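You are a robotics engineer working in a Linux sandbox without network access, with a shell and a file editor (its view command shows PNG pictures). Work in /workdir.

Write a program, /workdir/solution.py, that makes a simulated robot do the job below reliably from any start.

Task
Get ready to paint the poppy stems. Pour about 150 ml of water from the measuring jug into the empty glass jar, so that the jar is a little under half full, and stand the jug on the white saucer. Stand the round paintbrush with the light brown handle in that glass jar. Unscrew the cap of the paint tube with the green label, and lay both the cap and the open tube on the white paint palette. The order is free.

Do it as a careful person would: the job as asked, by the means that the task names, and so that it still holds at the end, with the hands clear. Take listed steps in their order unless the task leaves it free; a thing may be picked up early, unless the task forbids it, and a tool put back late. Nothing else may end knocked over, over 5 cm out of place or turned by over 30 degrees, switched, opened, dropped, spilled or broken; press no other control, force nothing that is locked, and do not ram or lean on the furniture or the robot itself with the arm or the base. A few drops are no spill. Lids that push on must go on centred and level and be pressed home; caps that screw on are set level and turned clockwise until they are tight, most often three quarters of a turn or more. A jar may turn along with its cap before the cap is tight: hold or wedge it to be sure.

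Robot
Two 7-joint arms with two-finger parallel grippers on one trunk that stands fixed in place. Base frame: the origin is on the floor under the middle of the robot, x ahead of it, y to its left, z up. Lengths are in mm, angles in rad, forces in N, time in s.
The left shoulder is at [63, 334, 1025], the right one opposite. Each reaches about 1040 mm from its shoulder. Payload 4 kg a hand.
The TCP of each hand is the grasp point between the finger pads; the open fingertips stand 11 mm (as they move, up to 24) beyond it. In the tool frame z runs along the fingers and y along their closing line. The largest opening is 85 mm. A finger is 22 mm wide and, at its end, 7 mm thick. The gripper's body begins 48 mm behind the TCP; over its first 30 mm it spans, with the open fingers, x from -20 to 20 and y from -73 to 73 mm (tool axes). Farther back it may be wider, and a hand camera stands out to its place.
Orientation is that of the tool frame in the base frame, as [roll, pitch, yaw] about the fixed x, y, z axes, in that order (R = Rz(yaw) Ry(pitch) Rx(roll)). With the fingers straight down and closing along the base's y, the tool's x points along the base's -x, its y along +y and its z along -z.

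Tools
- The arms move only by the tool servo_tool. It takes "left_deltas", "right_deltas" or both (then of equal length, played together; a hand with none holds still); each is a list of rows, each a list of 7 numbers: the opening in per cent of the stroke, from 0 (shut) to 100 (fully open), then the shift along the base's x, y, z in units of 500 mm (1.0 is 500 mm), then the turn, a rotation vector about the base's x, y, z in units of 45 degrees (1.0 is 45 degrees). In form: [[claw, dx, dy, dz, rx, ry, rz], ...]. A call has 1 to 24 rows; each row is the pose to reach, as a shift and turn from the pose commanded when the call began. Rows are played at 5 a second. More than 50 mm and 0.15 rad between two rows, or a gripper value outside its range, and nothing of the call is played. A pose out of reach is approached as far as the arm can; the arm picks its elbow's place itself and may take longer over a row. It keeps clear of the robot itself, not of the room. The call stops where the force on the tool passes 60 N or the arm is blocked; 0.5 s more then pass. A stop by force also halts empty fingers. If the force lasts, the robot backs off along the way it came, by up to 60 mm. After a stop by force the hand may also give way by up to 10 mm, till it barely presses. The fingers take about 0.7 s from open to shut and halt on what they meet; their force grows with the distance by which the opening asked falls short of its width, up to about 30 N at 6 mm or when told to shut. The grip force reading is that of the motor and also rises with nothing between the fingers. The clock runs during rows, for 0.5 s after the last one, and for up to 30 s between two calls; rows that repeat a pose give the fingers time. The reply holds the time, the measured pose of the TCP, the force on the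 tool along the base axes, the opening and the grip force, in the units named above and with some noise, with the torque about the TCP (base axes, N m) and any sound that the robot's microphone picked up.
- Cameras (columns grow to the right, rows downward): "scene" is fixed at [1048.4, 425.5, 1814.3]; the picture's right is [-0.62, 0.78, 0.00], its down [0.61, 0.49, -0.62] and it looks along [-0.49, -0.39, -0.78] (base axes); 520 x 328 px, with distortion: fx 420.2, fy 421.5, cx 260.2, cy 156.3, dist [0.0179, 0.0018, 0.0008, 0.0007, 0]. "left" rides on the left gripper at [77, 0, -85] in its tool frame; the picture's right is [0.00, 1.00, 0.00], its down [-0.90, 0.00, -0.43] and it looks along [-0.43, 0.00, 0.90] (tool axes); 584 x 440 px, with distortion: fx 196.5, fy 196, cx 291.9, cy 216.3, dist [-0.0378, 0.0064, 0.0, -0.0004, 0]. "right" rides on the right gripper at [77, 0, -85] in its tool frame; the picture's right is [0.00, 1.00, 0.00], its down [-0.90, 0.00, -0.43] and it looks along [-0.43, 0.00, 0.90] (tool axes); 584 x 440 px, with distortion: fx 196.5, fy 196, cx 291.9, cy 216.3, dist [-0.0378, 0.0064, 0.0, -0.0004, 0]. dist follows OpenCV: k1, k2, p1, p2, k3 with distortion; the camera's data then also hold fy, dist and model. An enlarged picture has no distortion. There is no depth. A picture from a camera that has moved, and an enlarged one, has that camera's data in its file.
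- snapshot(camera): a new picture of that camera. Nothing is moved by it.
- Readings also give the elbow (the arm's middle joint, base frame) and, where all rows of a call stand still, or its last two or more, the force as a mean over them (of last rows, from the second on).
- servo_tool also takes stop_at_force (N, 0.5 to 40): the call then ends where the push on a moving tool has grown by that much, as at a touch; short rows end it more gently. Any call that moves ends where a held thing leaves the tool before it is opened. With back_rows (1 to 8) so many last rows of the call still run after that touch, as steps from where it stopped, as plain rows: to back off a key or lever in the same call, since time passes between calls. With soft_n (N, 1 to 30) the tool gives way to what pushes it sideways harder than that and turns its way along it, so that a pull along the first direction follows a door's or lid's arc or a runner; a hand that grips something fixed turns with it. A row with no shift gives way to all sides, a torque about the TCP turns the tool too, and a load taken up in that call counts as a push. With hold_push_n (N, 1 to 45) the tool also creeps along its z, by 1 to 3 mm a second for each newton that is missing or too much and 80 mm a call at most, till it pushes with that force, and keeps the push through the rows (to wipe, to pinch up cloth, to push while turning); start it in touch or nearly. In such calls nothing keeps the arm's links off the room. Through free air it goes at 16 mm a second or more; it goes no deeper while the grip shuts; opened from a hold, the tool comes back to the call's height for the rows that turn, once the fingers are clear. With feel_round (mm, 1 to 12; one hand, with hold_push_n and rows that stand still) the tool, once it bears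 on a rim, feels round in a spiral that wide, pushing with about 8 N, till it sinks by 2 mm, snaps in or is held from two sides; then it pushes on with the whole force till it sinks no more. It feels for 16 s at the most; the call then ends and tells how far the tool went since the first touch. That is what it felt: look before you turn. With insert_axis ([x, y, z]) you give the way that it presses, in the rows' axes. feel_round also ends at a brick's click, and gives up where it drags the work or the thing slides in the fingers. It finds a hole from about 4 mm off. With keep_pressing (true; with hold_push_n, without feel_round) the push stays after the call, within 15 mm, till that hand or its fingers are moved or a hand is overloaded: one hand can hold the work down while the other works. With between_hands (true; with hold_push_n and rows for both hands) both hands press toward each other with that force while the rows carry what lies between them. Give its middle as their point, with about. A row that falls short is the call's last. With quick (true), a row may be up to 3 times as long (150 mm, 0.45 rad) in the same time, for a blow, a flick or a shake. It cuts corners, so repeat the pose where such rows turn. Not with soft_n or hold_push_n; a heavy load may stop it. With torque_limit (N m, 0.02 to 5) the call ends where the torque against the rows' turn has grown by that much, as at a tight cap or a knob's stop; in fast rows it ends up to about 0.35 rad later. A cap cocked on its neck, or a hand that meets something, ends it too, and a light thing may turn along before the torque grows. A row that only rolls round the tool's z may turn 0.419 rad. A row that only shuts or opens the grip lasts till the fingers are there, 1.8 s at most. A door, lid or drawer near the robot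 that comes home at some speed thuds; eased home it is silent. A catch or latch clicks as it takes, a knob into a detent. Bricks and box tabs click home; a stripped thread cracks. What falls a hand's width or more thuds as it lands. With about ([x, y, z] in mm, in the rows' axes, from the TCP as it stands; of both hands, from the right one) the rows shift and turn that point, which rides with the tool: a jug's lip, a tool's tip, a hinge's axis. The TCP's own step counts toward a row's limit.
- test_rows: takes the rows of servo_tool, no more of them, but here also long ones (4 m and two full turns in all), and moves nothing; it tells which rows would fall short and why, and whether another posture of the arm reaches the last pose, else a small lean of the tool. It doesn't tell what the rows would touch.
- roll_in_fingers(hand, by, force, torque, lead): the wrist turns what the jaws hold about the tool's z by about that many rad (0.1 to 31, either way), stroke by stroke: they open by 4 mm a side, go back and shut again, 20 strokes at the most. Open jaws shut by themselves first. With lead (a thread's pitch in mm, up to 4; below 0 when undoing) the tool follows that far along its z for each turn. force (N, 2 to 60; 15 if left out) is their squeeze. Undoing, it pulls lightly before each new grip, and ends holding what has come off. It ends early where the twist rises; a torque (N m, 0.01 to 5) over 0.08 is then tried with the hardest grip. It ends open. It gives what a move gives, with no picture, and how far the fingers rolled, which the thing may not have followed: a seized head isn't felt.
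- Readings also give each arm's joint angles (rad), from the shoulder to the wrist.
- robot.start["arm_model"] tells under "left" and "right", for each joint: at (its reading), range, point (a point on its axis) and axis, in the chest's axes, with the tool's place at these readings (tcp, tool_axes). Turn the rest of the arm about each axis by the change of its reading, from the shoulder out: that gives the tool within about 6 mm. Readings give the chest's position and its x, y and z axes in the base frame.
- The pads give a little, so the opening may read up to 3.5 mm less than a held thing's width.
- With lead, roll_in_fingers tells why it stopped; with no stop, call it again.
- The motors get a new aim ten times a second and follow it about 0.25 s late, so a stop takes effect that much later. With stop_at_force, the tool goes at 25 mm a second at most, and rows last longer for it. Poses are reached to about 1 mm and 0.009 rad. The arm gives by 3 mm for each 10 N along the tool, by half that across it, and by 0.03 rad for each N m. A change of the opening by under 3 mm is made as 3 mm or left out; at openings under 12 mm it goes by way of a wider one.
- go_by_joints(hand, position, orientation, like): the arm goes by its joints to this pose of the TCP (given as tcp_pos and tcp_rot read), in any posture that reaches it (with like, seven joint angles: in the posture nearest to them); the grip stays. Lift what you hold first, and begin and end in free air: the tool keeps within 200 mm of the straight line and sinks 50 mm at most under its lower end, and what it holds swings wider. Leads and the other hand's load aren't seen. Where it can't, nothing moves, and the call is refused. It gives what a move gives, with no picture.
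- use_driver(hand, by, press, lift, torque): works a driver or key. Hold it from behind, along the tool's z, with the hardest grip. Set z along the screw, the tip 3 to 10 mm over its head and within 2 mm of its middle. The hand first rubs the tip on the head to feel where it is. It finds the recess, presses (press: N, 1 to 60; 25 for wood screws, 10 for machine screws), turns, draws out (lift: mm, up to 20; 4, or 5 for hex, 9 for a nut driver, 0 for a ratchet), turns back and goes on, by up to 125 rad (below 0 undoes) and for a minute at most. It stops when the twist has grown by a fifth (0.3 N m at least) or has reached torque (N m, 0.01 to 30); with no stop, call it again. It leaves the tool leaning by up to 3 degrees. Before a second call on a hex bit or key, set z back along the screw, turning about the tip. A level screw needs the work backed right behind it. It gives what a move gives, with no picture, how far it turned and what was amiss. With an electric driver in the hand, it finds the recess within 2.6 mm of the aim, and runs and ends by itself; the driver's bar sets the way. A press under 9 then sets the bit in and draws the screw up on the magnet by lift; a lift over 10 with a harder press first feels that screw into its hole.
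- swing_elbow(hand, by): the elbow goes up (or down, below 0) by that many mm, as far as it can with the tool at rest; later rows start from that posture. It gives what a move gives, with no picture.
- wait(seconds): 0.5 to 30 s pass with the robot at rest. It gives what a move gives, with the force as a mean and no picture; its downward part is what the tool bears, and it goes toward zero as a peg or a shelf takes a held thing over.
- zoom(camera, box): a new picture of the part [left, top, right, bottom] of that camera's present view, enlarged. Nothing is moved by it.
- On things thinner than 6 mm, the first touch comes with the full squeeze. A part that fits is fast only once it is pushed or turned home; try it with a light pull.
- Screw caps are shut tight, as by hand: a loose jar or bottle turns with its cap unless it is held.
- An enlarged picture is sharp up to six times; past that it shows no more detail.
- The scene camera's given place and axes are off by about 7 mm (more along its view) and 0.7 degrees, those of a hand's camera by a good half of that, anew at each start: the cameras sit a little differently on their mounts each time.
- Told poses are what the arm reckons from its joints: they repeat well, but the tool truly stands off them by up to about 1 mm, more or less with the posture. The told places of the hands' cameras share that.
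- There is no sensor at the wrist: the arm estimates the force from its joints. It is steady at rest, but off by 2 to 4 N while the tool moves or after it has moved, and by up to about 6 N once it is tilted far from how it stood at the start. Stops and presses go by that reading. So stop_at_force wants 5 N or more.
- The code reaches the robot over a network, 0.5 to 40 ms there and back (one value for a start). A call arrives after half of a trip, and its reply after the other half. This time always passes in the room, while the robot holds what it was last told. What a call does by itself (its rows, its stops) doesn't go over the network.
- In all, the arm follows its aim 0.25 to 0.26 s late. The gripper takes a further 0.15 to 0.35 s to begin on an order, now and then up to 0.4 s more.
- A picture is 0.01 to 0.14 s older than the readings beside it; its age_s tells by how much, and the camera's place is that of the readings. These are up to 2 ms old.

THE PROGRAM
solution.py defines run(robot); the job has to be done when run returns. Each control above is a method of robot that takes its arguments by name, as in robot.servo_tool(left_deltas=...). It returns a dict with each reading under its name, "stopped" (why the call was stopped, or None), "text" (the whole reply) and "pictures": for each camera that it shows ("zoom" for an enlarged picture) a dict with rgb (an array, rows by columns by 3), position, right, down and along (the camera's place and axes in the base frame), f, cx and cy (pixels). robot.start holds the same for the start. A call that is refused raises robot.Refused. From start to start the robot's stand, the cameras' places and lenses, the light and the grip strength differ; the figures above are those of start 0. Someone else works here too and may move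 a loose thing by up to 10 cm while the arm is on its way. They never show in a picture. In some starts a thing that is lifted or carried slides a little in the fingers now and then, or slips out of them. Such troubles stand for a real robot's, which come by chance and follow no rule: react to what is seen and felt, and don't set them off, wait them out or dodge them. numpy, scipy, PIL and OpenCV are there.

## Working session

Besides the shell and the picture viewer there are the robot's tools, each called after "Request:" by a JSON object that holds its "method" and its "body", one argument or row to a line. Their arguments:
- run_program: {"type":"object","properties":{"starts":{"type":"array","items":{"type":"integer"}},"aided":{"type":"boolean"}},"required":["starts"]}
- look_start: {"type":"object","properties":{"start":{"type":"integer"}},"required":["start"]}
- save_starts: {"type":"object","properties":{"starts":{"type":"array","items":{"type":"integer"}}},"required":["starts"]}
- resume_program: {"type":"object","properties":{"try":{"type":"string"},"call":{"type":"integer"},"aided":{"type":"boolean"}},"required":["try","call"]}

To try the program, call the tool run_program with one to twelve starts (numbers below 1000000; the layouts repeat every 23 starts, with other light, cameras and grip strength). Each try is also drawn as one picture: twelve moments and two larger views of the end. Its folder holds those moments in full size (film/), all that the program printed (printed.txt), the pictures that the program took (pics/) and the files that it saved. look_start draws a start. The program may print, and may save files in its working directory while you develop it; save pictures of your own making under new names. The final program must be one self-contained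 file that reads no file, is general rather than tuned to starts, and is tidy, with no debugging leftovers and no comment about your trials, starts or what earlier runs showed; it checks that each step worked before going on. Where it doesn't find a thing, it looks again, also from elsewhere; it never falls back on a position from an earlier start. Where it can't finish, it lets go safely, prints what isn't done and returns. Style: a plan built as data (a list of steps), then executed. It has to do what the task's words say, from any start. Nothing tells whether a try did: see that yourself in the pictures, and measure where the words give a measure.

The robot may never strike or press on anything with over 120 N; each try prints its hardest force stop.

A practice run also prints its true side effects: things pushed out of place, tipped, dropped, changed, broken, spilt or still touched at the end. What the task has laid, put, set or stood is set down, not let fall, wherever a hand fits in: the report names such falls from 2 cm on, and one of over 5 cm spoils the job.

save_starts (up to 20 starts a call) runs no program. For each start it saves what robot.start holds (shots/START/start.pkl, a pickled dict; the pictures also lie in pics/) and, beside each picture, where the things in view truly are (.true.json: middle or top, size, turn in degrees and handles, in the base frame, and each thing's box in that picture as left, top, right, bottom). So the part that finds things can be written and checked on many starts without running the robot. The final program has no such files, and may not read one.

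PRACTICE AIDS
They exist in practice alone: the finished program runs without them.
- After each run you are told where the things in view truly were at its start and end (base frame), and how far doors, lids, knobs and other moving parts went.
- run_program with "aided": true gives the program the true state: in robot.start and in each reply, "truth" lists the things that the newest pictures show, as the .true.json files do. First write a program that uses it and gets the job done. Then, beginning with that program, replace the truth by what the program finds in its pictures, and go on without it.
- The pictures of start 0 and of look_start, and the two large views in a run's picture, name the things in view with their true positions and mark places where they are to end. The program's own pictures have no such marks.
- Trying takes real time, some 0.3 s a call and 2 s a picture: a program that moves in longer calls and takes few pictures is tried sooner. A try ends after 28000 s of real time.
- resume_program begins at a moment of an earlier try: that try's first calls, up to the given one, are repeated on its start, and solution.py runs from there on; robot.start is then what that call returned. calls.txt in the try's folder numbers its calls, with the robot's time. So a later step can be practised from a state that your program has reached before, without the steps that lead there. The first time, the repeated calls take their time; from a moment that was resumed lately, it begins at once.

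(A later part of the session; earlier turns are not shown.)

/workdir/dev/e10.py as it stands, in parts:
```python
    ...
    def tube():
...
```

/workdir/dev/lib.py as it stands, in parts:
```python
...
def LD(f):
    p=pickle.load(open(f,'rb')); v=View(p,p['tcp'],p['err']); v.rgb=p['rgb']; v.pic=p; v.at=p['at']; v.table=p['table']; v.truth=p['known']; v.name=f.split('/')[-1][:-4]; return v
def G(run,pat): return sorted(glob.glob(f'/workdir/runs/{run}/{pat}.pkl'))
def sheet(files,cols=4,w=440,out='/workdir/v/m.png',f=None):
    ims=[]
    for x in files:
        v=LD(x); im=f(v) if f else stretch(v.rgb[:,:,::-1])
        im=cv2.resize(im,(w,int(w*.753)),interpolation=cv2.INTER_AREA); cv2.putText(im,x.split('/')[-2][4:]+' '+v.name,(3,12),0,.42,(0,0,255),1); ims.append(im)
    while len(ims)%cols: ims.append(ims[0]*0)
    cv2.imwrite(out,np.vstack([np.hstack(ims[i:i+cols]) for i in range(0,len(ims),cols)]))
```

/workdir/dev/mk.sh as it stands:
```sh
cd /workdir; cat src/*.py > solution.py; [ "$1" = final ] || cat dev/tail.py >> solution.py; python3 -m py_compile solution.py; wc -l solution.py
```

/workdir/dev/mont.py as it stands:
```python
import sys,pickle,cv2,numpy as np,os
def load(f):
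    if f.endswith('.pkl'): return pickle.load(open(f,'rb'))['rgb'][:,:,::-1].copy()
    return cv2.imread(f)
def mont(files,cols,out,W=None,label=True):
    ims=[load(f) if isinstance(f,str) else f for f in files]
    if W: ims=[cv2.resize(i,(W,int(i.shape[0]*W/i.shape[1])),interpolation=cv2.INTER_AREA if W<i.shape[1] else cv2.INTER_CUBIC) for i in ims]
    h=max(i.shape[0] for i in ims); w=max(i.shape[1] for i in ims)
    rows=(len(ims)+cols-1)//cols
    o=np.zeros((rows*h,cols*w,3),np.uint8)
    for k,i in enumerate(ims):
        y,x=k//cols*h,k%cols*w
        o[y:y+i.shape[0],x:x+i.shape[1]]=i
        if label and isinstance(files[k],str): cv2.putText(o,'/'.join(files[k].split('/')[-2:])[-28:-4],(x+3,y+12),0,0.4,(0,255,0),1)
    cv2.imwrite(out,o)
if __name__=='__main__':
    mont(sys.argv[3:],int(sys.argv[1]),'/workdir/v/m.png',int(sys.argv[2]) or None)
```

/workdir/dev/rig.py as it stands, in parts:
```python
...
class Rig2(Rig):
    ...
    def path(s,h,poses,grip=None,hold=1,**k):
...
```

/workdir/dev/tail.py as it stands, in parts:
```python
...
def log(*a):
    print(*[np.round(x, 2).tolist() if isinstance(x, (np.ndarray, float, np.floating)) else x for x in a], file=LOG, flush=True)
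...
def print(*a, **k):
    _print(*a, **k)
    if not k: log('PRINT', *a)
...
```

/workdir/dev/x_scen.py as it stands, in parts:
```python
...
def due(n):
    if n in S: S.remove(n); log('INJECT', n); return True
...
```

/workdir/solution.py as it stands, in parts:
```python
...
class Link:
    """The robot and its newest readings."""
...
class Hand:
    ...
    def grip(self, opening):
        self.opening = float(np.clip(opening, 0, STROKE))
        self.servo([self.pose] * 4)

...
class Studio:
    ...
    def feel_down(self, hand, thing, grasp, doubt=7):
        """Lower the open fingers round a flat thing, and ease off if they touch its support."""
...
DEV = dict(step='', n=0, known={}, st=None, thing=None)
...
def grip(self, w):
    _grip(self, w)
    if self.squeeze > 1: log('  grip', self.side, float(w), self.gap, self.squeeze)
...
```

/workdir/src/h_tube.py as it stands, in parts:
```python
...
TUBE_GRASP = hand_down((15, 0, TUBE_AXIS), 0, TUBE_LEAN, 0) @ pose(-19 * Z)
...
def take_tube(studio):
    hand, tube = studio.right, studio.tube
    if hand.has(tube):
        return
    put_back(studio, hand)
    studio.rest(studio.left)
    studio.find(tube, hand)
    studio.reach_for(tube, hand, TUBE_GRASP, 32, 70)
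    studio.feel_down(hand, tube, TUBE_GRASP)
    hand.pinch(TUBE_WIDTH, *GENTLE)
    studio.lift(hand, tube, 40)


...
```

```bash
cd /workdir; cat > /tmp/a.py <<'E'
exec(open('/workdir/dev/lib.py').read())
fs=G('052_start14','01[0-9]*')
fs=[f for f in fs if any(k in f for k in('010','012','013','016','017','019'))]
sheet(fs,3,520)
v=LD(fs[3]); print(v.table, {k:(None if a is None else a[:3,3]) for k,a in v.at.items()} if isinstance(v.at,dict) else v.at)
print(v.truth)
E
python3 /tmp/a.py | cut -c1-1500; grep -n "roll_in" -A3 runs/052_start14/calls.txt | cut -c1-400
```

```text
751.3327828393427 {'jug': array([ 529.63, -331.3 ,  751.33]), 'jar': array([ 590.34, -209.82,  751.33]), 'saucer': array([ 728.3 , -460.07,  751.33]), 'tube': array([518.48,   9.97, 760.33]), 'cap': None, 'brush': array([529.13, -74.81, 767.39]), 'palette': array([467.67, 310.43, 751.33])}
{'measuring jug': {'name': 'measuring jug', 'centre': [530.0, -345.0, 822.0], 'size': [173.0, 120.0, 145.0], 'yaw': -90.0, 'tilt': 0, 'foot_top_z': [750.0, 895.0], 'handles': [[530.0, -425.0, 830.0]]}, 'glass jar': {'name': 'glass jar', 'centre': [590.0, -210.0, 802.0], 'size': [76.0, 76.0, 105.0], 'yaw': -90.0, 'tilt': 0, 'foot_top_z': [750.0, 855.0]}, 'saucer': {'name': 'saucer', 'centre': [730.0, -460.0, 760.0], 'size': [150.0, 148.0, 20.0], 'yaw': -90.0, 'tilt': 0, 'foot_top_z': [750.0, 770.0]}, 'round paintbrush': {'name': 'round paintbrush', 'centre': [528.0, -76.0, 769.0], 'size': [7.0, 7.0, 164.0], 'yaw': 168.0, 'tilt': 90, 'foot_top_z': [766.0, 773.0]}, 'sap green paint tube': {'name': 'sap green paint tube', 'centre': [454.0, 31.0, 773.0], 'size': [25.0, 17.0, 77.0], 'yaw': 39.0, 'tilt': 87, 'foot_top_z': [762.0, 783.0]}, 'paint palette': {'name': 'paint palette', 'centre': [467.0, 316.0, 765.0], 'size':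 [234.0, 327.0, 13.0], 'yaw': -84.0, 'tilt': 0, 'foot_top_z': [759.0, 772.0]}, 'tube cap': {'name': 'tube cap', 'centre': [428.0, 62.0, 775.0], 'size': [12.0, 13.0, 10.0], 'yaw': -143.0, 'tilt': 87, 'foot_top_z': [766.0, 784.0]}}
44:44 209.2 s roll_in_fingers
45-45 211.1 s servo_tool
46-46 212.4 s servo_tool
47-47 213.3 s servo_tool
```

View /workdir/v/m.png

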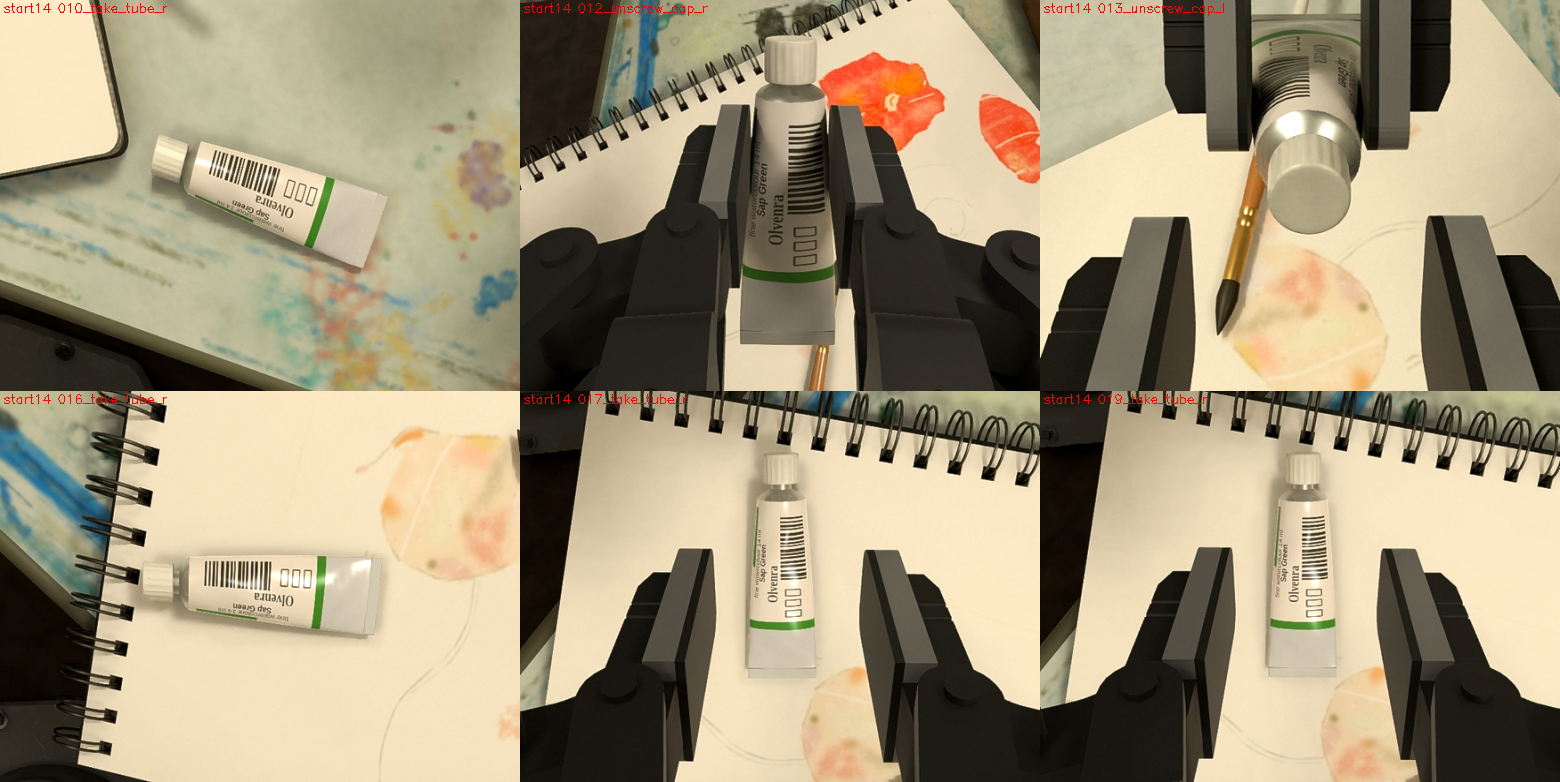

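```bash
cd /workdir; cat src/i_brush.py; cat dev/x_scen.py; cat dev/scen.py; python3 - <<'E'
import glob,re
n=0;miss=[]
for f in sorted(glob.glob('runs/0[3-5]*/log.txt')):
    L=open(f).read().split('\n')
    step=None;blk={}
    for i,l in enumerate(L):
        m=re.match(r'(take_tube|take_brush|take_cap) \d',l)
        if m:
            j=i+1
            while j<len(L) and (L[j].startswith(' ') or L[j].startswith('INJ')): j+=1
            b=L[i:j]
            if any('inhand' in x or 'pinch' in x for x in b):
                n+=1
                if not any(x.startswith('  stop') for x in b): miss.append((f,m[1]))
print(n,miss)
E
```

```text
# ---------------------------------------------------------------- the steps: brush

BRUSH_GRASP = hand_down((-58, 0, FINGERTIPS), 180)
BRUSH_LEAN, BRUSH_TOWARD = 27, 60


def take_brush(studio):
    hand, brush = studio.right, studio.brush
    if hand.has(brush):
        return
    put_back(studio, hand)
    studio.rest(studio.left)
    studio.find(brush, hand)
    studio.reach_for(brush, hand, BRUSH_GRASP, 24, 70)
    studio.feel_down(hand, brush, BRUSH_GRASP)
    hand.grip(0)
    if not 2 < hand.gap < 8:
        raise Failed(f"the fingers closed to {hand.gap} mm, not on the brush's handle")
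    studio.lift(hand, brush, 40)


def leaning(studio, toward, lean, tip):
    """The brush's pose over or in the jar; the tip is given by how far back and how high it is."""
    return (pose(place(studio.jar.at)) @ turn(np.multiply.outer(toward + 180, Z)) @ pose((tip[0], 0, tip[1]))
            @ turn((90 - lean) * Y) @ pose((-BRUSH_HALF, 0, -BRUSH_AXIS)))


def stand_brush(studio):
    hand, eye = studio.right, studio.left
    holding = lambda *tip: leaning(studio, BRUSH_TOWARD, BRUSH_LEAN, tip) @ inverse(hand.hold)
    studio.rest(eye)
    studio.find(studio.jar, hand)
    studio.travel(hand, holding(0, JAR_HEIGHT + 25), hanging=60)
    watch_jar(studio, 150, 330)
    hand.follow([(eye.look(place(hand.held), 260), brush_from(eye.seen_from(hand.held)))],
                (3.5, 0, 3.5, 0, 3.5, 0), slides=(0, 10))
    hand.move(holding(0, JAR_HEIGHT + 10), speed=50)
    if not sees_jar(studio, eye):
        raise Failed("the jar is not seen under the brush")
    hand.move(holding(8, 75), speed=50)
    hand.move(holding(22, 20), speed=50)
    hand.move(holding(28, 5), speed=15, touch=6)
    hand.release(26, studio.table)
    hand.shift(-70 * hand.pose[:3, 2], speed=70)


def check_brush(studio):
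    hand = studio.right
    studio.rest(studio.left)
    studio.find(studio.jar, hand)
    view = hand.look(place(studio.jar.at) + JAR_HEIGHT * Z, 200)
    tried = leaning(studio, np.arange(0, 360, 2), 32, (31, 5))
    found = fit([(view, BRUSH)], BRUSH.best(view, tried, 2.5), (2, 3, 2, 0, 2, 3))
    if BRUSH.score(view, found) < 0.3:
        raise Failed("the brush is not seen in the jar")


# ---------------------------------------------------------------- the steps: letting go

def put_back(studio, hand):
    """Set what the hand still holds down where it was taken from; a jug that hangs loose, where it is."""
    thing = hand.load
    if thing is None:
        return
    if thing is not studio.jug:
        studio.travel(hand, pose(CARRY_HEIGHT * Z) @ thing.at @ inverse(hand.hold))
    elif hand.secure:
        carry_jug(studio, pose(CARRY_HEIGHT * Z) @ thing.at)
    studio.set_down(hand, CARRY_HEIGHT + 10, thing.at[2, 3], hand.gap + 16)


def clear_hands(studio):
    for hand in (studio.right, studio.left):
        put_back(studio, hand)
        studio.rest(hand)
S = []
def due(n):
    if n in S: S.remove(n); log('INJECT', n); return True
rng = np.random.default_rng(1)
def fake(t, d=None): t.at = pose(np.array(d, float) if d is not None else rng.uniform(50, 95) * heading(rng.uniform(0, 360))) @ t.at
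def drop(h):
    o = h.opening; h.grip(h.gap + 25); h.link.call('wait', seconds=1); h.grip(o)
_rf = Studio.reach_for
def rf(self, thing, hand, *a, **k):
    if due('mv_' + thing.name.split()[-1]): fake(thing)
    return _rf(self, thing, hand, *a, **k)
Studio.reach_for = rf
_lp = lay_on_palette
def lay_on_palette(st, hand, target, o):
    if due('mv_pal_' + hand.side):
        d = np.array([30., -60, 0]); fake(st.palette, d); target = pose(d) @ target
    return _lp(st, hand, target, o)
def pre(f):
    def g(st):
        n = f.__name__
        if n == 'bring_jug_to_jar':
            if due('mv_jar1'): fake(st.jar)
            if due('drop_jug1'): drop(st.right)
        if n == 'pour' and due('mv_jar2'): fake(st.jar, (25, -10, 0))
        if n == 'stand_jug':
            if due('mv_saucer'): fake(st.saucer, (-50, 55, 0))
            if due('drop_jug2'): drop(st.right)
            if due('loose_jug'): st.right.secure = False; raise Failed('fake slide')
        if n == 'unscrew_cap' and due('drop_tube1'):
            st.travel(st.right, hand_down((540, -60, st.table + 190), 90, 45, 90)); drop(st.right)
        if n == 'lay_tube' and due('drop_tube2'): drop(st.right)
        if n == 'lay_cap' and due('drop_cap'): drop(st.left)
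        if n == 'stand_brush':
            if due('drop_brush'): st.right.shift(100 * Z); drop(st.right)
            if due('mv_jar3'): fake(st.jar)
        return f(st)
    g.__name__ = f.__name__
    return g
PLAN = [Job(j.goal, tuple(map(pre, j.steps)), j.check, j.needs) for j in PLAN]
_jl2 = jar_level
def jar_level(view, jar):
    r = _jl2(view, jar)
    if 'blind_all' in S or 'blind_first' in S and azimuth(place(view.camera) - place(jar)) > 135: return None
    return r
def chk(f):
    def g(st):
        f(st)
        if f.__name__ == 'check_jug' and due('retake'): raise Failed('fake: off the middle')
    g.__name__ = f.__name__
    return g
PLAN = [Job(j.goal, j.steps, tuple(map(chk, j.check)), j.needs) for j in PLAN]
_pinch = Hand.pinch
def pinch(self, w, lo, hi):
    if due('weak'):
        try: return _pinch(self, w + 0.3, 1.3, 2.4)
        except Failed: pass
    return _pinch(self, w, lo, hi)
Hand.pinch = pinch
_run = run
def run(robot):
    global PLAN
    S[:] = SCEN[tuple(robot.start['right_tcp_pos'])]
    if 'nojug' in S: PLAN = PLAN[:1] + PLAN[4:]
    if 'tubeonly' in S: PLAN = PLAN[:1] + PLAN[4:7] + [Job('x', ())]
    if 'jugonly' in S: PLAN = PLAN[:4] + [Job('x', ())]
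    _run(robot)
# usage: scen.py start:scenario,scenario ...   (appends fault injection to solution.py)
import sys,pickle,subprocess
subprocess.run(['bash','/workdir/dev/mk.sh'])
M={}
for a in sys.argv[1:]:
    s,sc=a.split(':'); st=pickle.load(open(f'/workdir/shots/{s}/start.pkl','rb')); M[tuple(st['right_tcp_pos'])]=sc.split(',')
open('/workdir/solution.py','a').write('\nSCEN=%r\n'%M+open('/workdir/dev/x_scen.py').read())
8 [('runs/039_start11/log.txt', 'take_cap'), ('runs/040_start11/log.txt', 'take_cap'), ('runs/041_start11/log.txt', 'take_cap'), ('runs/042_start0/log.txt', 'take_cap'), ('runs/042_start0/log.txt', 'take_cap'), ('runs/042_start0/log.txt', 'take_tube'), ('runs/042_start4/log.txt', 'take_cap')]
```

```bash
cd /workdir; cat dev/lg.sh; cat runs/044_start52/log.txt | cut -c1-150; cat dev/tail.py
```

```text
d=${1:-$(ls -d /workdir/runs/*|tail -1)}; grep -v -E "${X:-^jump}" $d/log.txt | sed 's/\.0\b//g' | cut -c1-${W:-170}
look_round 0.0 cpu 0
jump right 7.7 [435.0, -373.0, 1100.0] [-0.26, 0.16, -0.17, 1.51, 0.03, 1.48, 0.09] [124.0, -353.0, 1440.0]
jump left 15.4 [544.0, 334.0, 1090.0] [0.0, 0.42, 0.02, 1.19, -0.01, 1.54, 0.02] [230.0, 335.0, 1410.0]
jump left 19.8 [561.0, 181.0, 1091.0] [0.68, 0.68, 0.42, 0.86, 0.16, 1.79, 1.27] [271.0, 168.0, 1351.0]
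jump left 32.3 [547.0, 255.0, 1090.0] [0.56, 0.48, 0.72, 1.17, -0.31, 1.59, -2.78] [233.0, 231.0, 1395.0]
jump left 35.1 [419.0, 128.0, 1059.0] [0.81, 0.02, 0.09, 1.9, 0.36, 0.92, -2.47] [70.0, 327.0, 1445.0]
jump left 38.6 [442.0, 435.0, 1100.0] [-0.17, 0.2, 0.13, 1.47, -0.03, 1.48, -1.8] [141.0, 349.0, 1437.0]
jump right 41.1 [619.0, -332.0, 1090.0] [-0.01, 0.62, -0.01, 0.84, 0.0, 1.67, 0.0] [305.0, -338.0, 1367.0]
jump right 45.6 [615.0, -179.0, 1090.0] [0.52, 0.85, 0.22, 0.51, 0.26, 1.95, 1.28] [337.0, -177.0, 1302.0]
jump right 50.2 [589.0, -293.0, 1090.0] [-0.18, 0.59, -0.54, 0.98, 0.29, 1.64, 2.62] [287.0, -378.0, 1376.0]
jump right 65.2 [508.0, -87.0, 1060.0] [0.65, 0.34, -0.04, 1.46, 0.34, 1.18, -2.35] [175.0, -250.0, 1421.0]
jump right 71.3 [559.0, -62.0, 1090.0] [0.45, 0.65, -0.11, 0.8, 0.07, 1.7, -0.53] [292.0, -225.0, 1359.0]
find_saucer 71.3 cpu 30
jump right 102.5 [702.0, -401.0, 976.0] [-0.1, 0.91, 0.03, 0.65, -0.03, 1.58, 0.02] [390.0, -370.0, 1283.0]
  see 010_find_saucer_r saucer True 0.71 shift 1.1 err [-0.  -0.8  1.6] 0.0
take_jug 102.5 cpu 30
jump right 105.5 [567.0, -181.0, 1026.0] [0.26, 0.55, -0.04, 1.18, 0.02, 1.42, -0.02] [272.0, -279.0, 1385.0]
  see 011_take_jug_r glass jar True 0.77 shift 0.5 err [0.4 0.3 1.6] 0.0
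jump right 107.2 [504.0, -288.0, 1046.0] [0.03, 0.34, -0.08, 1.45, 0.03, 1.35, -0.01] [199.0, -331.0, 1422.0]
  see 012_take_jug_r measuring jug True 0.45 shift 0.8 err [-0.4 -0.3  1.6] -0.5
jump right 110.6 [580.0, -358.0, 974.0] [-0.05, 0.56, 0.01, 1.33, -0.0, 1.25, 0.06] [283.0, -346.0, 1381.0]
  see 013_take_jug_r measuring jug True 0.47 shift 1.5 err [0.3 1.  1.6] -0.0
  grip right 0.0 49.2 40.4
  inhand 118.1 g jug [-1.0, -61.0, 43.0] z 857.0 -90.0 2 gap 48.9 38.8
  follow 014_take_jug_r [0.62] [0.43] tcp [-77.0, -0.0, 113.0] err [-0.4 -1.5  0.9] was [ 0.1 -0.3  2.2] tilt 2.0/2
bring_jug_to_jar 118.1 cpu 31
jump left 124.4 [488.0, -54.0, 967.0] [1.04, 0.38, 0.29, 2.16, -0.22, -0.29, 0.02] [145.0, 196.0, 1415.0]
  see 015_bring_jug_to_jar_l glass jar True 0.55 shift 2.5 err [2.4 1.7 1.6] 0.0
  see 016_bring_jug_to_jar_l glass jar True 0.55 shift 2.5 err [2.4 1.6 1.6] 0.0
  follow 017_bring_jug_to_jar_r [0.52] [0.52] tcp [-77.0, -0.0, 113.0] err [-1.1 -1.   1.3] was [-1.1 -1.   1.3] tilt 0.1/0
pour 129.9 cpu 31
  see 018_pour_l glass jar True 0.53 shift 2.4 err [2.4 1.6 1.6] 0.0
  level 019_pour_l None 0.0
  follow 020_pour_r [0.52] [0.42] tcp [-77.0, 1.0, 113.0] err [-0.6 -0.4  1.7] was [-1.   0.2  2.1] tilt 52.5/52
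  see 021_pour_l glass jar True 0.54 shift 2.5 err [2.4 1.7 1.6] 0.0
  level 022_pour_l 8.5 21.17
  follow 023_pour_r [0.48] [0.48] tcp [-77.0, 1.0, 113.0] err [-0.6 -0.5  1.8] was [-0.6 -0.5  1.8] tilt 55.5/55
  see 024_pour_l glass jar True 0.53 shift 2.5 err [2.5 1.7 1.6] 0.0
  level 025_pour_l 21.0 69.27
  follow 026_pour_r [0.49] [0.49] tcp [-77.0, 1.0, 113.0] err [-0.2 -0.1  1.4] was [-0.2 -0.1  1.4] tilt 57.6/57
  see 027_pour_l glass jar True 0.54 shift 2.4 err [2.5 1.5 1.6] 0.0
  level 028_pour_l 34.5 121.23
  follow 029_pour_r [0.47] [0.47] tcp [-77.0, 1.0, 113.0] err [ 0.1 -0.7  1.7] was [ 0.1 -0.7  1.7] tilt 60.1/60
  see 030_pour_l glass jar True 0.54 shift 2.4 err [2.4 1.5 1.6] 0.0
  level 031_pour_l 42.5 152.01
take_jug 185.4 cpu 34
stand_jug 185.4 cpu 34
jump left 193.0 [442.0, 435.0, 1100.0] [-0.18, 0.2, 0.12, 1.46, -0.03, 1.48, -1.79] [141.0, 350.0, 1437.0]
  follow 032_stand_jug_r [0.58] [0.58] tcp [-77.0, 1.0, 113.0] err [-0.3 -1.3  0.3] was [-0.3 -1.3  0.3] tilt 0.2/0
  inhand 202.9 g jug [0.0, -59.0, 55.0] z 848.0 133.0 2 gap 48.9 37.2
  see 033_stand_jug_r saucer True 0.8 shift 0.6 err [-0.4 -0.2  1.6] 0.0
  stop 206.2 in row 9 (right hand): the force on the tool changed [725.9, -353.8, 887.7]
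check_jug 211.0 cpu 35
jump right 218.4 [631.0, -393.0, 1025.0] [-0.08, 0.47, 0.06, 1.35, -0.04, 1.07, 0.04] [249.0, -350.0, 1400.0]
  see 034_check_jug_r measuring jug True 0.37 shift 2.4 err [-1.1  0.9 10.6] -0.1
take_tube 218.4 cpu 35
jump right 220.5 [442.0, -170.0, 978.0] [0.29, 0.32, -0.13, 1.71, 0.04, 1.12, -0.04] [187.0, -297.0, 1425.0]
  see 035_take_tube_r paint tube True 0.7 shift 1.0 err [ 1.  -0.7  4.1] 0.1
jump right 227.8 [511.0, -133.0, 967.0] [0.13, 0.46, -0.09, 1.6, -0.35, 1.04, 1.55] [244.0, -311.0, 1403.0]
  see 036_take_tube_r paint tube True 0.69 shift 0.9 err [ 1.8 -1.1  2.9] 0.4
  stop 235.1 in row 9 (right hand): the force on the tool changed [512.0, -133.6, 775.7]
  pinch 1.5 19.5 4.5
  inhand 240.2  tube [-16.0, -1.0, 17.0] z 795.0 2.0 87 gap 19.5 4.6
unscrew_cap 240.2 cpu 36
jump right 245.0 [520.0, 0.0, 967.0] [0.12, 0.62, -0.06, 1.74, -1.18, 1.02, 2.19] [305.0, -306.0, 1366.0]
jump left 260.1 [519.0, 157.0, 1029.0] [-0.32, 0.54, -0.22, 1.67, -0.89, 1.26, 2.11] [261.0, 403.0, 1387.0]
  follow 037_unscrew_cap_r [0.56, 0.67] [0.28, 0.17] tcp [6.0, -0.0, 27.0] err [0.3 0.4 3.8] was [-0.1 -0.6  1.4] tilt 32.6/52
  roll ]|fingers rolled: -11.345|strokes: 4|stopped: it has come off its thread and is still held gaps 12.3 19.5 3.8
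  inhand 310.1 e cap [2.0, 0.0, 19.0] z 962.0 -55.0 58 gap 12.3 41.1
take_cap 312.5 cpu 36
lay_cap 312.5 cpu 36
jump left 323.1 [439.0, 361.0, 1077.0] [0.06, 0.17, 0.17, 1.58, -0.03, 1.4, 0.04] [131.0, 331.0, 1440.0]
  see 039_lay_cap_l palette True 0.39 shift 1.0 err [0.3 0.3 1.6] 0.1
jump left 325.2 [571.0, 407.0, 967.0] [-0.17, 0.56, -0.03, 1.36, 0.01, 1.23, 0.14] [278.0, 372.0, 1382.0]
  see 040_lay_cap_l palette True 0.25 shift 1.9 err [2.  1.1 1.6] 0.2
  stop 331.4 in row 10 (left hand): the force on the tool changed [571.1, 407.4, 786.3]
check_cap 335.9 cpu 36
jump left 339.0 [495.0, 396.0, 967.0] [-0.15, 0.38, 0.0, 1.65, -0.0, 1.11, 0.02] [213.0, 359.0, 1416.0]
  see 041_check_cap_l cap True 0.8 shift 0.7 err [-0.2 -0.3  5.6] -0.0
jump left 342.9 [440.0, 360.0, 1077.0] [-0.11, 0.17, -0.03, 1.57, 0.0, 1.4, 0.01] [130.0, 343.0, 1439.0]
  see 042_check_cap_l palette True 0.37 shift 0.3 err [0.4 0.1 1.6] 0.1
take_tube 342.9 cpu 37
lay_tube 342.9 cpu 37
  see 043_lay_tube_l palette True 0.38 shift 0.1 err [0.4 0.1 1.6] 0.1
jump left 349.3 [442.0, 435.0, 1100.0] [-0.21, 0.19, 0.09, 1.47, -0.02, 1.48, -1.8] [139.0, 352.0, 1438.0]
jump right 357.1 [581.0, 315.0, 967.0] [0.93, 1.03, 0.16, 0.56, -0.16, 1.04, 0.05] [280.0, -44.0, 1241.0]
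  see 044_lay_tube_r palette True 0.35 shift 2.1 err [2.1 1.4 1.6] -0.2
  inhand 363.5  tube [-16.0, -0.0, 13.0] z 768.0 -37.0 87 gap 20.1 3.8
  stop 363.5 in row 11 (right hand): the force on the tool change [581.9, 314.2, 787.5]
check_tube 368.1 cpu 38
jump right 372.8 [435.0, -373.0, 1100.0] [-0.04, 0.15, 0.1, 1.52, -0.02, 1.47, 0.14] [122.0, -338.0, 1441.0]
jump left 378.9 [503.0, 316.0, 987.0] [0.02, 0.38, -0.01, 1.59, 0.01, 1.18, 0.0] [214.0, 332.0, 1416.0]
  see 045_check_tube_l paint tube True 0.7 shift 3.3 err [ 2.2 -0.2 26.7] 1.2
jump left 380.5 [440.0, 360.0, 1077.0] [-0.06, 0.17, 0.03, 1.57, -0.0, 1.4, 0.02] [131.0, 339.0, 1440.0]
  see 046_check_tube_l palette True 0.37 shift 0.3 err [0.4 0.4 1.6] 0.1
take_brush 380.5 cpu 38
jump left 386.6 [442.0, 435.0, 1100.0] [-0.16, 0.19, 0.14, 1.47, -0.03, 1.48, -1.79] [140.0, 349.0, 1438.0]
jump right 389.1 [513.0, -63.0, 992.0] [0.55, 0.56, 0.03, 1.27, -0.02, 1.31, 0.01] [253.0, -219.0, 1382.0]
  see 047_take_brush_r paintbrush True 0.71 shift 1.4 err [-0.1 -0.6 14.6] -0.1
jump right 398.0 [566.0, -83.0, 967.0] [0.54, 0.66, 0.18, 1.17, -0.12, 1.32, -2.15] [286.0, -200.0, 1355.0]
  see 048_take_brush_r paintbrush True 0.67 shift 1.8 err [ 1.7 -0.2 16.4] 0.0
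  grip right 0.0 4.8 37.5
  inhand 410.0 brush [-59.0, 0.0, 20.0] z 809.0 168.0 90 gap 4.8 38.1
stand_brush 410.0 cpu 39
jump right 418.7 [567.0, -182.0, 1026.0] [0.26, 0.55, -0.05, 1.18, 0.03, 1.41, -0.02] [272.0, -280.0, 1385.0]
  see 049_stand_brush_r glass jar True 0.77 shift 0.2 err [0.4 0.4 1.6] 0.0
jump right 425.9 [663.0, -121.0, 1027.0] [-0.17, 0.59, -0.17, 1.7, -1.4, 0.84, 2.12] [288.0, -375.0, 1375.0]
jump left 434.1 [443.0, -23.0, 992.0] [0.91, 0.22, 0.06, 2.29, -0.6, -0.32, 0.42] [122.0, 259.0, 1435.0]
  see 050_stand_brush_l glass jar True 0.76 shift 1.3 err [1.6 0.3 1.6] 0.0
  follow 051_stand_brush_l [0.35] [-0.03] tcp [-58.0, -0.0, 22.0] err [ 0.5 -0.2  1.9] was [ 1.3  1.1 -0. ] tilt 63.3/26
  see 052_stand_brush_l glass jar True 0.73 shift 1.5 err [1.8 0.3 1.6] 0.0
MOVED 442.7 round paintbrush [645.0, -151.0, 828.0] -30.0 -> [644.0, -151.0, 825.0] -31.0 32 tcp [442.0, -22.0, 991.0] [650.0, -143.0, 889.0]
check_brush 444.6 cpu 39
jump left 451.8 [442.0, 435.0, 1100.0] [-0.19, 0.2, 0.1, 1.46, -0.02, 1.48, -1.79] [140.0, 351.0, 1437.0]
jump right 460.5 [567.0, -182.0, 1026.0] [0.4, 0.55, 0.22, 1.19, -0.12, 1.42, 0.09] [264.0, -249.0, 1384.0]
  see 053_check_brush_r glass jar True 0.73 shift 0.2 err [0.5 0.2 1.6] 0.0
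  brush 0.55 [644.68, -150.21, 819.39]
check_jug 460.5 cpu 40
jump right 463.9 [702.0, -400.0, 1055.0] [-0.1, 1.0, 0.06, 0.21, -0.05, 1.94, 0.01] [411.0, -372.0, 1252.0]
  see 055_check_jug_r measuring jug True 0.47 shift 1.2 err [-1.7 -0.2 10.6] -0.5
check_cap 463.9 cpu 40
jump left 470.1 [495.0, 396.0, 967.0] [-0.17, 0.39, -0.02, 1.64, 0.01, 1.12, 0.0] [215.0, 362.0, 1415.0]
  see 056_check_cap_l cap True 0.78 shift 0.8 err [-0.2 -0.6  3.3] -0.0
jump left 474.1 [440.0, 360.0, 1077.0] [-0.12, 0.17, -0.05, 1.57, 0.01, 1.4, 0.0] [130.0, 344.0, 1439.0]
  see 057_check_cap_l palette True 0.38 shift 0.4 err [0.3 0.8 1.6] 0.4
check_tube 474.1 cpu 41
jump right 478.2 [435.0, -373.0, 1100.0] [-0.11, 0.15, 0.0, 1.52, 0.0, 1.47, 0.12] [122.0, -342.0, 1441.0]
jump left 479.6 [501.0, 314.0, 1002.0] [0.01, 0.36, -0.04, 1.56, 0.02, 1.23, -0.0] [207.0, 334.0, 1419.0]
  see 058_check_tube_l paint tube True 0.71 shift 0.9 err [ 1.4 -0.7 26.1] 0.8
jump left 481.2 [441.0, 360.0, 1077.0] [-0.07, 0.17, 0.01, 1.57, -0.0, 1.4, 0.02] [131.0, 341.0, 1439.0]
  see 059_check_tube_l palette True 0.37 shift 0.6 err [0.4 0.2 1.6] 0.1
jump left 487.4 [442.0, 435.0, 1100.0] [-0.18, 0.2, 0.11, 1.47, -0.02, 1.48, -1.8] [140.0, 351.0, 1437.0]
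PRINT All done.

# ---- dev hooks
import pickle, time
LOG = open('log.txt', 'w')
def log(*a):
    print(*[np.round(x, 2).tolist() if isinstance(x, (np.ndarray, float, np.floating)) else x for x in a], file=LOG, flush=True)
_print = print
def print(*a, **k):
    _print(*a, **k)
    if not k: log('PRINT', *a)
DEV = dict(step='', n=0, known={}, st=None, thing=None)
NAMES = {'measuring jug': ('jug', 180, 15.5), 'glass jar': ('jar', 0, 0), 'saucer': ('saucer', 0, 0), 'sap green paint tube': ('tube', 90, 0), 'round paintbrush': ('brush', -90, 0), 'paint palette': ('palette', 0, 0)}
NAMES['tube cap'] = ('cap', 0, 0)
THINGS = 'jug jar saucer tube cap brush palette'.split()
_call = Link.call
def call(self, name, **k):
    try: o = _call(self, name, **k)
    except Failed as e: log('REFUSED', name, str(e)[:150]); raise
    st = DEV['st']
    for t in o.get('truth') or []:
        n = t['name']
        if n == 'tube cap' and t['centre'][0] > 700 and abs(t['centre'][1] - 110) < 110: continue
        if n not in NAMES and 'cap' not in n and 'slat' not in n and 'brush' not in n:
            old = DEV.setdefault('others', {}).get(n); DEV['others'][n] = t
            if old and np.linalg.norm(np.subtract(t['centre'], old['centre'])) > 12: log('MOVED other', self.readings['t'], n, old['centre'], t['centre'])
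        if n in NAMES:
            old = DEV['known'].get(n); held = [h for h in (st.left, st.right) if h.load is getattr(st, NAMES[n][0])]
            if held:
                p = held[0].pose; loc = carry(inverse(p), t['centre'])
                if np.linalg.norm(loc - DEV.get('in' + n, 999)) > 2.5: log('  inhand', self.readings['t'], n[-5:], loc.round(), 'z', t['centre'][2], t['yaw'], t['tilt'], 'gap', held[0].gap, held[0].squeeze); DEV['in' + n] = loc
            elif old and (n != 'tube cap' or st.cap.at is not None) and np.linalg.norm(np.subtract(t['centre'], old['centre'])) > 3: log('MOVED', self.readings['t'], n, old['centre'], old['yaw'], '->', t['centre'], t['yaw'], t['tilt'], 'tcp', place(st.left.pose).round(), place(st.right.pose).round())
            DEV['known'][n] = t
    if name == 'zoom': DEV['pic'] = dict(o['pictures']['zoom'], truth=o.get('truth'))
    if name == 'roll_in_fingers': log('  roll', o['text'][-90:].replace('\n', '|'), 'gaps', st.left.gap, st.right.gap, st.right.squeeze)
    elif o.get('stopped'): log('  stop', o['t'], o['stopped'][8:60], place(st.left.pose if 'left_deltas' in k else st.right.pose))
    for t in o.get('truth') or []:
        if 'blob' in t['name'] or 'drop' in t['name']: log('BLOB', t['name'], t['centre'])
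    for key in o:
        if 'sound' in key and o[key]: log('  SOUND', o.get('t'), o[key])
    if name == 'go_by_joints': log('jump', k['hand'], o['t'], np.array(k['position']).round(), np.array(o[k['hand'] + '_joint angles']), np.array(o[k['hand'] + '_elbow']).round())
    return o
Link.call = call
_look = Hand.look
def look(self, *a, **k):
    v = _look(self, *a, **k); DEV['n'] += 1; st = DEV['st']
    v.name = f"{DEV['n']:03d}_{DEV['step']}_{self.side[0]}"
    pickle.dump(dict(DEV['pic'], tcp=self.pose, err=self.mount_error, table=st.table, at={n: getattr(st, n).at for n in THINGS}, hands={h.side: (h.pose, h.hold, h.gap) for h in (st.left, st.right)}, known=DEV['known']), open(v.name + '.pkl', 'wb'))
    return v
Hand.look = look
_grip = Hand.grip
def grip(self, w):
    _grip(self, w)
    if self.squeeze > 1: log('  grip', self.side, float(w), self.gap, self.squeeze)
Hand.grip = grip
for _n in ('find', 'still_there'):
    def _mk(f):
        def g(self, thing, *a, **k):
            DEV['thing'] = thing; return f(self, thing, *a, **k)
        return g
    setattr(Studio, _n, _mk(getattr(Studio, _n)))
_seen = seen
def seen(shape, view, guess, *a, **k):
    ok = _seen(shape, view, guess, *a, **k); found = ok if ok is not None else _seen(shape, view, guess, -9); e = ''
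    for n, (s, dy, off) in NAMES.items():
        if getattr(DEV['st'], s) is DEV['thing'] and n in DEV['known']:
            t = DEV['known'][n]; d = inverse(pose([*t['centre'][:2], 750]) @ turn([0, 0, t['yaw'] + dy]) @ pose([off, 0, 0])) @ found
            e = f"err {place(d).round(1)} {yaw(d) * (shape.turn_step < 360):.1f}"
    log('  see', view.name, DEV['thing'].name, ok is not None, shape.score(view, found), 'shift', round(apart(place(found), place(guess)), 1), e); return ok
_init = Studio.__init__
def init(self, robot):
    DEV['st'] = self; _init(self, robot)
Studio.__init__ = init
def wrap(f):
    def g(st):
        DEV['step'] = f.__name__; log(f.__name__, st.link.readings['t'], 'cpu', round(time.process_time()))
        try: return f(st)
        except Failed as e: raise
    g.__name__ = f.__name__
    return g
PLAN = [Job(j.goal, tuple(map(wrap, j.steps)), tuple(map(wrap, j.check)), j.needs) for j in PLAN]
_jl = jar_level
def jar_level(view, *a):
    r = _jl(view, *a); log('  level', view.name, r, jar_volume(r or 0)); return r

_servo = Hand.servo
def servo(self, *a, **k):
    r = _servo(self, *a, **k)
    if 'dips' in k: log('  pinch', k['dips'][0], self.gap, self.squeeze)
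    return r
Hand.servo = servo

_follow = Hand.follow
def follow(self, s, *a, **k):
    old = self.held; e = ''
    try: _follow(self, s, *a, **k)
    finally:
        found = self.held if self.load else old
        for n, (a, dy, off) in NAMES.items():
            if getattr(DEV['st'], a) is self.load and n in DEV['known']:
                mid = dict(jug=(-15.5, 0, 72.3), tube=(0, 0, 7.3), brush=(0, 0, 3.5)).get(a, (0, 0, 5))
                e = f"err {(carry(found, mid) - DEV['known'][n]['centre']).round(1)} was {(carry(old, mid) - DEV['known'][n]['centre']).round(1)} tilt {np.degrees(np.arccos(min(1, found[2, 2]))):.1f}/{DEV['known'][n]['tilt']}"
        log('  follow', s[0][0].name, np.array([sh.score(v, found) for v, sh in s]), np.array([sh.score(v, old) for v, sh in s]), 'tcp', place(inverse(self.hold)).round(), e)
Hand.follow = follow
_score = Shape.score
def score(self, view, at):
    r = _score(self, view, at)
    if DEV['step'] == 'check_brush' and self is BRUSH: log('  brush', r, place(at))
    return r
Shape.score = score
```

```bash
cd /workdir; python3 - <<'E'
import sys; sys.path.insert(0,'dev')
p='src/h_tube.py'; s=open(p).read()
a="    studio.feel_down(hand, tube, TUBE_GRASP)\n"
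assert a in s
s=s.replace(a,"    studio.feel_down(hand, tube, TUBE_GRASP, doubt=7 + abs(tube.at[2, 3] - studio.table))\n")
open(p,'w').write(s)
p='dev/x_scen.py'; s=open(p).read()
s=s.replace("_run = run\n","""_c3 = Link.call
def c3(self, name, **k):
    if name == 'roll_in_fingers' and due('along'):
        st = DEV['st']; st.left.grip(0); o = st.right.opening; st.right.grip(34); 
        return self.readings
    return _c3(self, name, **k)
Link.call = c3
_run = run
""")
open(p,'w').write(s)
E
python3 dev/scen.py 0:along,tubeonly 14:along,tubeonly 3:drop_tube2,tubeonly 4:drop_tube1,tubeonly; python3 -m py_compile solution.py && echo ok
```

```text
1494 solution.py
ok
```

Request:
{"method": "run_program", "body": {
  "starts": [0,14,3,4],
  "aided": true
}}

```text
start 0: the program ran to its end; ended at 378 s after 131 calls; force stops 0; side effects: none; picture: runs/053_start0/film.png
truly, at the start (base frame, mm): measuring jug middle [580.0, -295.0, 822.0], turned -90.0 degrees; glass jar middle [640.0, -160.0, 802.0], turned -90.0 degrees; saucer middle [780.0, -410.0, 760.0], turned -90.0 degrees; round paintbrush middle [578.0, -26.0, 769.0], turned 168.0 degrees; sap green paint tube middle [511.0, -143.0, 757.0], turned 1.0 degrees; paint palette middle [517.0, 366.0, 765.0], turned -84.0 degrees
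truly, at the end (base frame, mm): measuring jug middle [580.0, -295.0, 822.0], turned -90.0 degrees; glass jar middle [640.0, -160.0, 802.0], turned -90.0 degrees; saucer middle [780.0, -410.0, 760.0], turned -90.0 degrees; round paintbrush middle [578.0, -26.0, 769.0], turned 168.0 degrees; sap green paint tube middle [576.0, 308.0, 768.0], turned -38.0 degrees; paint palette middle [517.0, 366.0, 765.0], turned -84.0 degrees; tube cap middle [570.0, 405.0, 766.0], turned 91.0 degrees; palette lid middle [516.0, 362.0, 754.0], turned -84.0 degrees; pencil sketch middle [564.0, 641.0, 750.0], its own corners [[447.0, 780.0, 751.0], [472.0, 484.0, 750.0], [681.0, 502.0, 750.0], [656.0, 798.0, 750.0]], 100% lying open
truly, parts that move: poppy page turns from 0 (shut) to 160 (open) degrees: -0 at the start, -0 to -0 on the way, -0 at the end; bamboo slats turns from 62 (shut) to 0 (open) degrees: 62.3 at the start, 62.3 to 62.3 on the way, 62.3 at the end
unscrew_cap: the tube went along with its cap
All done.

start 14: the program ran to its end; ended at 375 s after 131 calls; force stops 0; side effects: none; picture: runs/053_start14/film.png
truly, at the start (base frame, mm): measuring jug middle [530.0, -345.0, 822.0], turned -90.0 degrees; glass jar middle [590.0, -210.0, 802.0], turned -90.0 degrees; saucer middle [730.0, -460.0, 760.0], turned -90.0 degrees; round paintbrush middle [528.0, -76.0, 769.0], turned 168.0 degrees; sap green paint tube middle [461.0, -193.0, 757.0], turned 1.0 degrees; paint palette middle [467.0, 316.0, 765.0], turned -84.0 degrees; poppy page middle [539.0, 19.0, 765.0], turned to -0.0 degrees (shut 0.0, open 160.0); sketchbook middle [533.0, 30.0, 761.0], turned -61.0 degrees; violet paint tube middle [712.0, 125.0, 760.0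], turned 6.0 degrees; terracotta water pot middle [695.0, 230.0, 795.0], turned -90.0 degrees; cobalt blue paint tube middle [739.0, 128.0, 765.0], turned -41.0 degrees; mauve paint tube middle [748.0, 105.0, 767.0], turned -51.0 degrees; orange paint tube middle [737.0, 55.0, 754.0], turned -82.0 degrees; tube cap middle [754.0, 83.0, 760.0], turned 97.0 degrees; wooden paint box middle [749.0, 124.0, 765.0], turned -84.0 degrees; lemon yellow paint tube middle [752.0, 44.0, 757.0], turned -80.0 degrees
truly, at the end (base frame, mm): measuring jug middle [530.0, -345.0, 822.0], turned -90.0 degrees; glass jar middle [590.0, -210.0, 802.0], turned -90.0 degrees; saucer middle [730.0, -460.0, 760.0], turned -90.0 degrees; round paintbrush middle [528.0, -76.0, 770.0], turned 168.0 degrees; sap green paint tube middle [525.0, 256.0, 768.0], turned -39.0 degrees; paint palette middle [467.0, 316.0, 765.0], turned -84.0 degrees; tube cap middle [522.0, 353.0, 766.0], turned 90.0 degrees; palette lid middle [466.0, 312.0, 754.0], turned -84.0 degrees; pencil sketch middle [514.0, 591.0, 750.0], its own corners [[397.0, 730.0, 751.0], [422.0, 434.0, 750.0], [631.0, 452.0, 750.0], [606.0, 748.0, 750.0]], 100% lying open; poppy study card middle [700.0, -280.0, 750.0], turned -86.0 degrees
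truly, parts that move: poppy page turns from 0 (shut) to 160 (open) degrees: -0 at the start, -0 to -0 on the way, -0 at the end; brass hook turns from 0 (shut) to 80 (open) degrees: 80 at the start, 80 to 80 on the way, 80 at the end; bamboo slats turns from 62 (shut) to 0 (open) degrees: 62.3 at the start, 62.3 to 62.3 on the way, 62.3 at the end; bamboo slats turns from 115 (shut) to 0 (open) degrees: 115.5 at the start, 115.5 to 115.5 on the way, 115.5 at the end; bamboo slats turns from 30 (shut) to 0 (open) degrees: 2.3 at the start, 2.3 to 2.3 on the way, 2.3 at the end; bamboo slats turns from 62 (shut) to 0 (open) degrees: 62.3 at the start, 62.3 to 62.3 on the way, 62.3 at the end
unscrew_cap: the tube went along with its cap
All done.

start 3: the program ran to its end; ended at 553 s after 184 calls; force stops 0; side effects: tube green on the floor; picture: runs/053_start3/film.png
truly, at the start (base frame, mm): measuring jug middle [580.0, -295.0, 822.0], turned -90.0 degrees; glass jar middle [640.0, -160.0, 802.0], turned -90.0 degrees; saucer middle [780.0, -410.0, 760.0], turned -90.0 degrees; round paintbrush middle [578.0, -26.0, 769.0], turned 168.0 degrees; sap green paint tube middle [511.0, -143.0, 757.0], turned 1.0 degrees; paint palette middle [517.0, 366.0, 765.0], turned -84.0 degrees; poppy page middle [589.0, 69.0, 765.0], turned to -0.0 degrees (shut 0.0, open 160.0); sketchbook middle [583.0, 80.0, 761.0], turned -61.0 degrees; tube cap middle [510.0, -104.0, 759.0], turned 1.0 degrees; palette lid middle [516.0, 362.0, 754.0], turned -84.0 degrees
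truly, at the end (base frame, mm): measuring jug middle [580.0, -295.0, 822.0], turned -90.0 degrees; glass jar middle [640.0, -160.0, 802.0], turned -90.0 degrees; saucer middle [780.0, -410.0, 760.0], turned -90.0 degrees; round paintbrush middle [578.0, -26.0, 769.0], turned 168.0 degrees; sap green paint tube middle [243.0, -521.0, 7.0], turned -98.0 degrees; paint palette middle [517.0, 366.0, 765.0], turned -84.0 degrees; palette lid middle [516.0, 362.0, 754.0], turned -84.0 degrees; tube cap middle [581.0, 397.0, 767.0], turned 61.0 degrees; pencil sketch middle [564.0, 641.0, 750.0], its own corners [[447.0, 780.0, 751.0], [472.0, 484.0, 750.0], [681.0, 502.0, 750.0], [656.0, 798.0, 750.0]], 100% lying open
truly, parts that move: poppy page turns from 0 (shut) to 160 (open) degrees: -0 at the start, -0 to -0 on the way, -0 at the end; bamboo slats turns from 62 (shut) to 0 (open) degrees: 62.3 at the start, 62.3 to 62.3 on the way, 62.3 at the end
lay_tube: the paint tube did not stay in the fingers
take_tube: the paint tube was not found
take_tube: the paint tube was not found
take_tube: the paint tube was not found
take_tube: the paint tube was not found
take_tube: the paint tube was not found
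Not done: the open tube is on the palette

start 4: the program ran to its end; ended at 340 s after 123 calls; force stops 0; side effects: none; picture: runs/053_start4/film.png
truly, at the start (base frame, mm): measuring jug middle [530.0, -345.0, 822.0], turned -90.0 degrees; glass jar middle [590.0, -210.0, 802.0], turned -90.0 degrees; saucer middle [730.0, -460.0, 760.0], turned -90.0 degrees; round paintbrush middle [528.0, -76.0, 769.0], turned 168.0 degrees; sap green paint tube middle [461.0, -193.0, 757.0], turned 1.0 degrees; paint palette middle [467.0, 316.0, 765.0], turned -84.0 degrees; tube cap middle [460.0, -154.0, 759.0], turned 1.0 degrees; poppy page middle [539.0, 19.0, 765.0], turned to -0.0 degrees (shut 0.0, open 160.0); sketchbook middle [533.0, 30.0, 761.0], turned -61.0 degrees; poppy study card middle [700.0, -280.0, 750.0], turned -86.0 degrees
truly, at the end (base frame, mm): measuring jug middle [530.0, -345.0, 822.0], turned -90.0 degrees; glass jar middle [590.0, -210.0, 802.0], turned -90.0 degrees; saucer middle [730.0, -460.0, 760.0], turned -90.0 degrees; round paintbrush middle [184.0, -28.0, 49.0], turned 166.0 degrees; sap green paint tube middle [526.0, 256.0, 768.0], turned 142.0 degrees; paint palette middle [466.0, 315.0, 765.0], turned -84.0 degrees; tube cap middle [521.0, 353.0, 766.0], turned -90.0 degrees; palette lid middle [466.0, 312.0, 754.0], turned -84.0 degrees; pencil sketch middle [514.0, 591.0, 750.0], its own corners [[397.0, 730.0, 751.0], [422.0, 434.0, 750.0], [631.0, 452.0, 750.0], [606.0, 748.0, 750.0]], 100% lying open; poppy study card middle [700.0, -280.0, 750.0], turned -86.0 degrees
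truly, parts that move: poppy page turns from 0 (shut) to 160 (open) degrees: -0 at the start, -0 to -0 on the way, -0 at the end; brass hook turns from 0 (shut) to 80 (open) degrees: 80 at the start, 80 to 80 on the way, 80 at the end; bamboo slats turns from 62 (shut) to 0 (open) degrees: 62.3 at the start, 62.3 to 62.3 on the way, 62.3 at the end; bamboo slats turns from 30 (shut) to 0 (open) degrees: 2.3 at the start, 2.3 to 2.3 on the way, 2.3 at the end
unscrew_cap: the paint tube did not stay in the fingers
All done.
```

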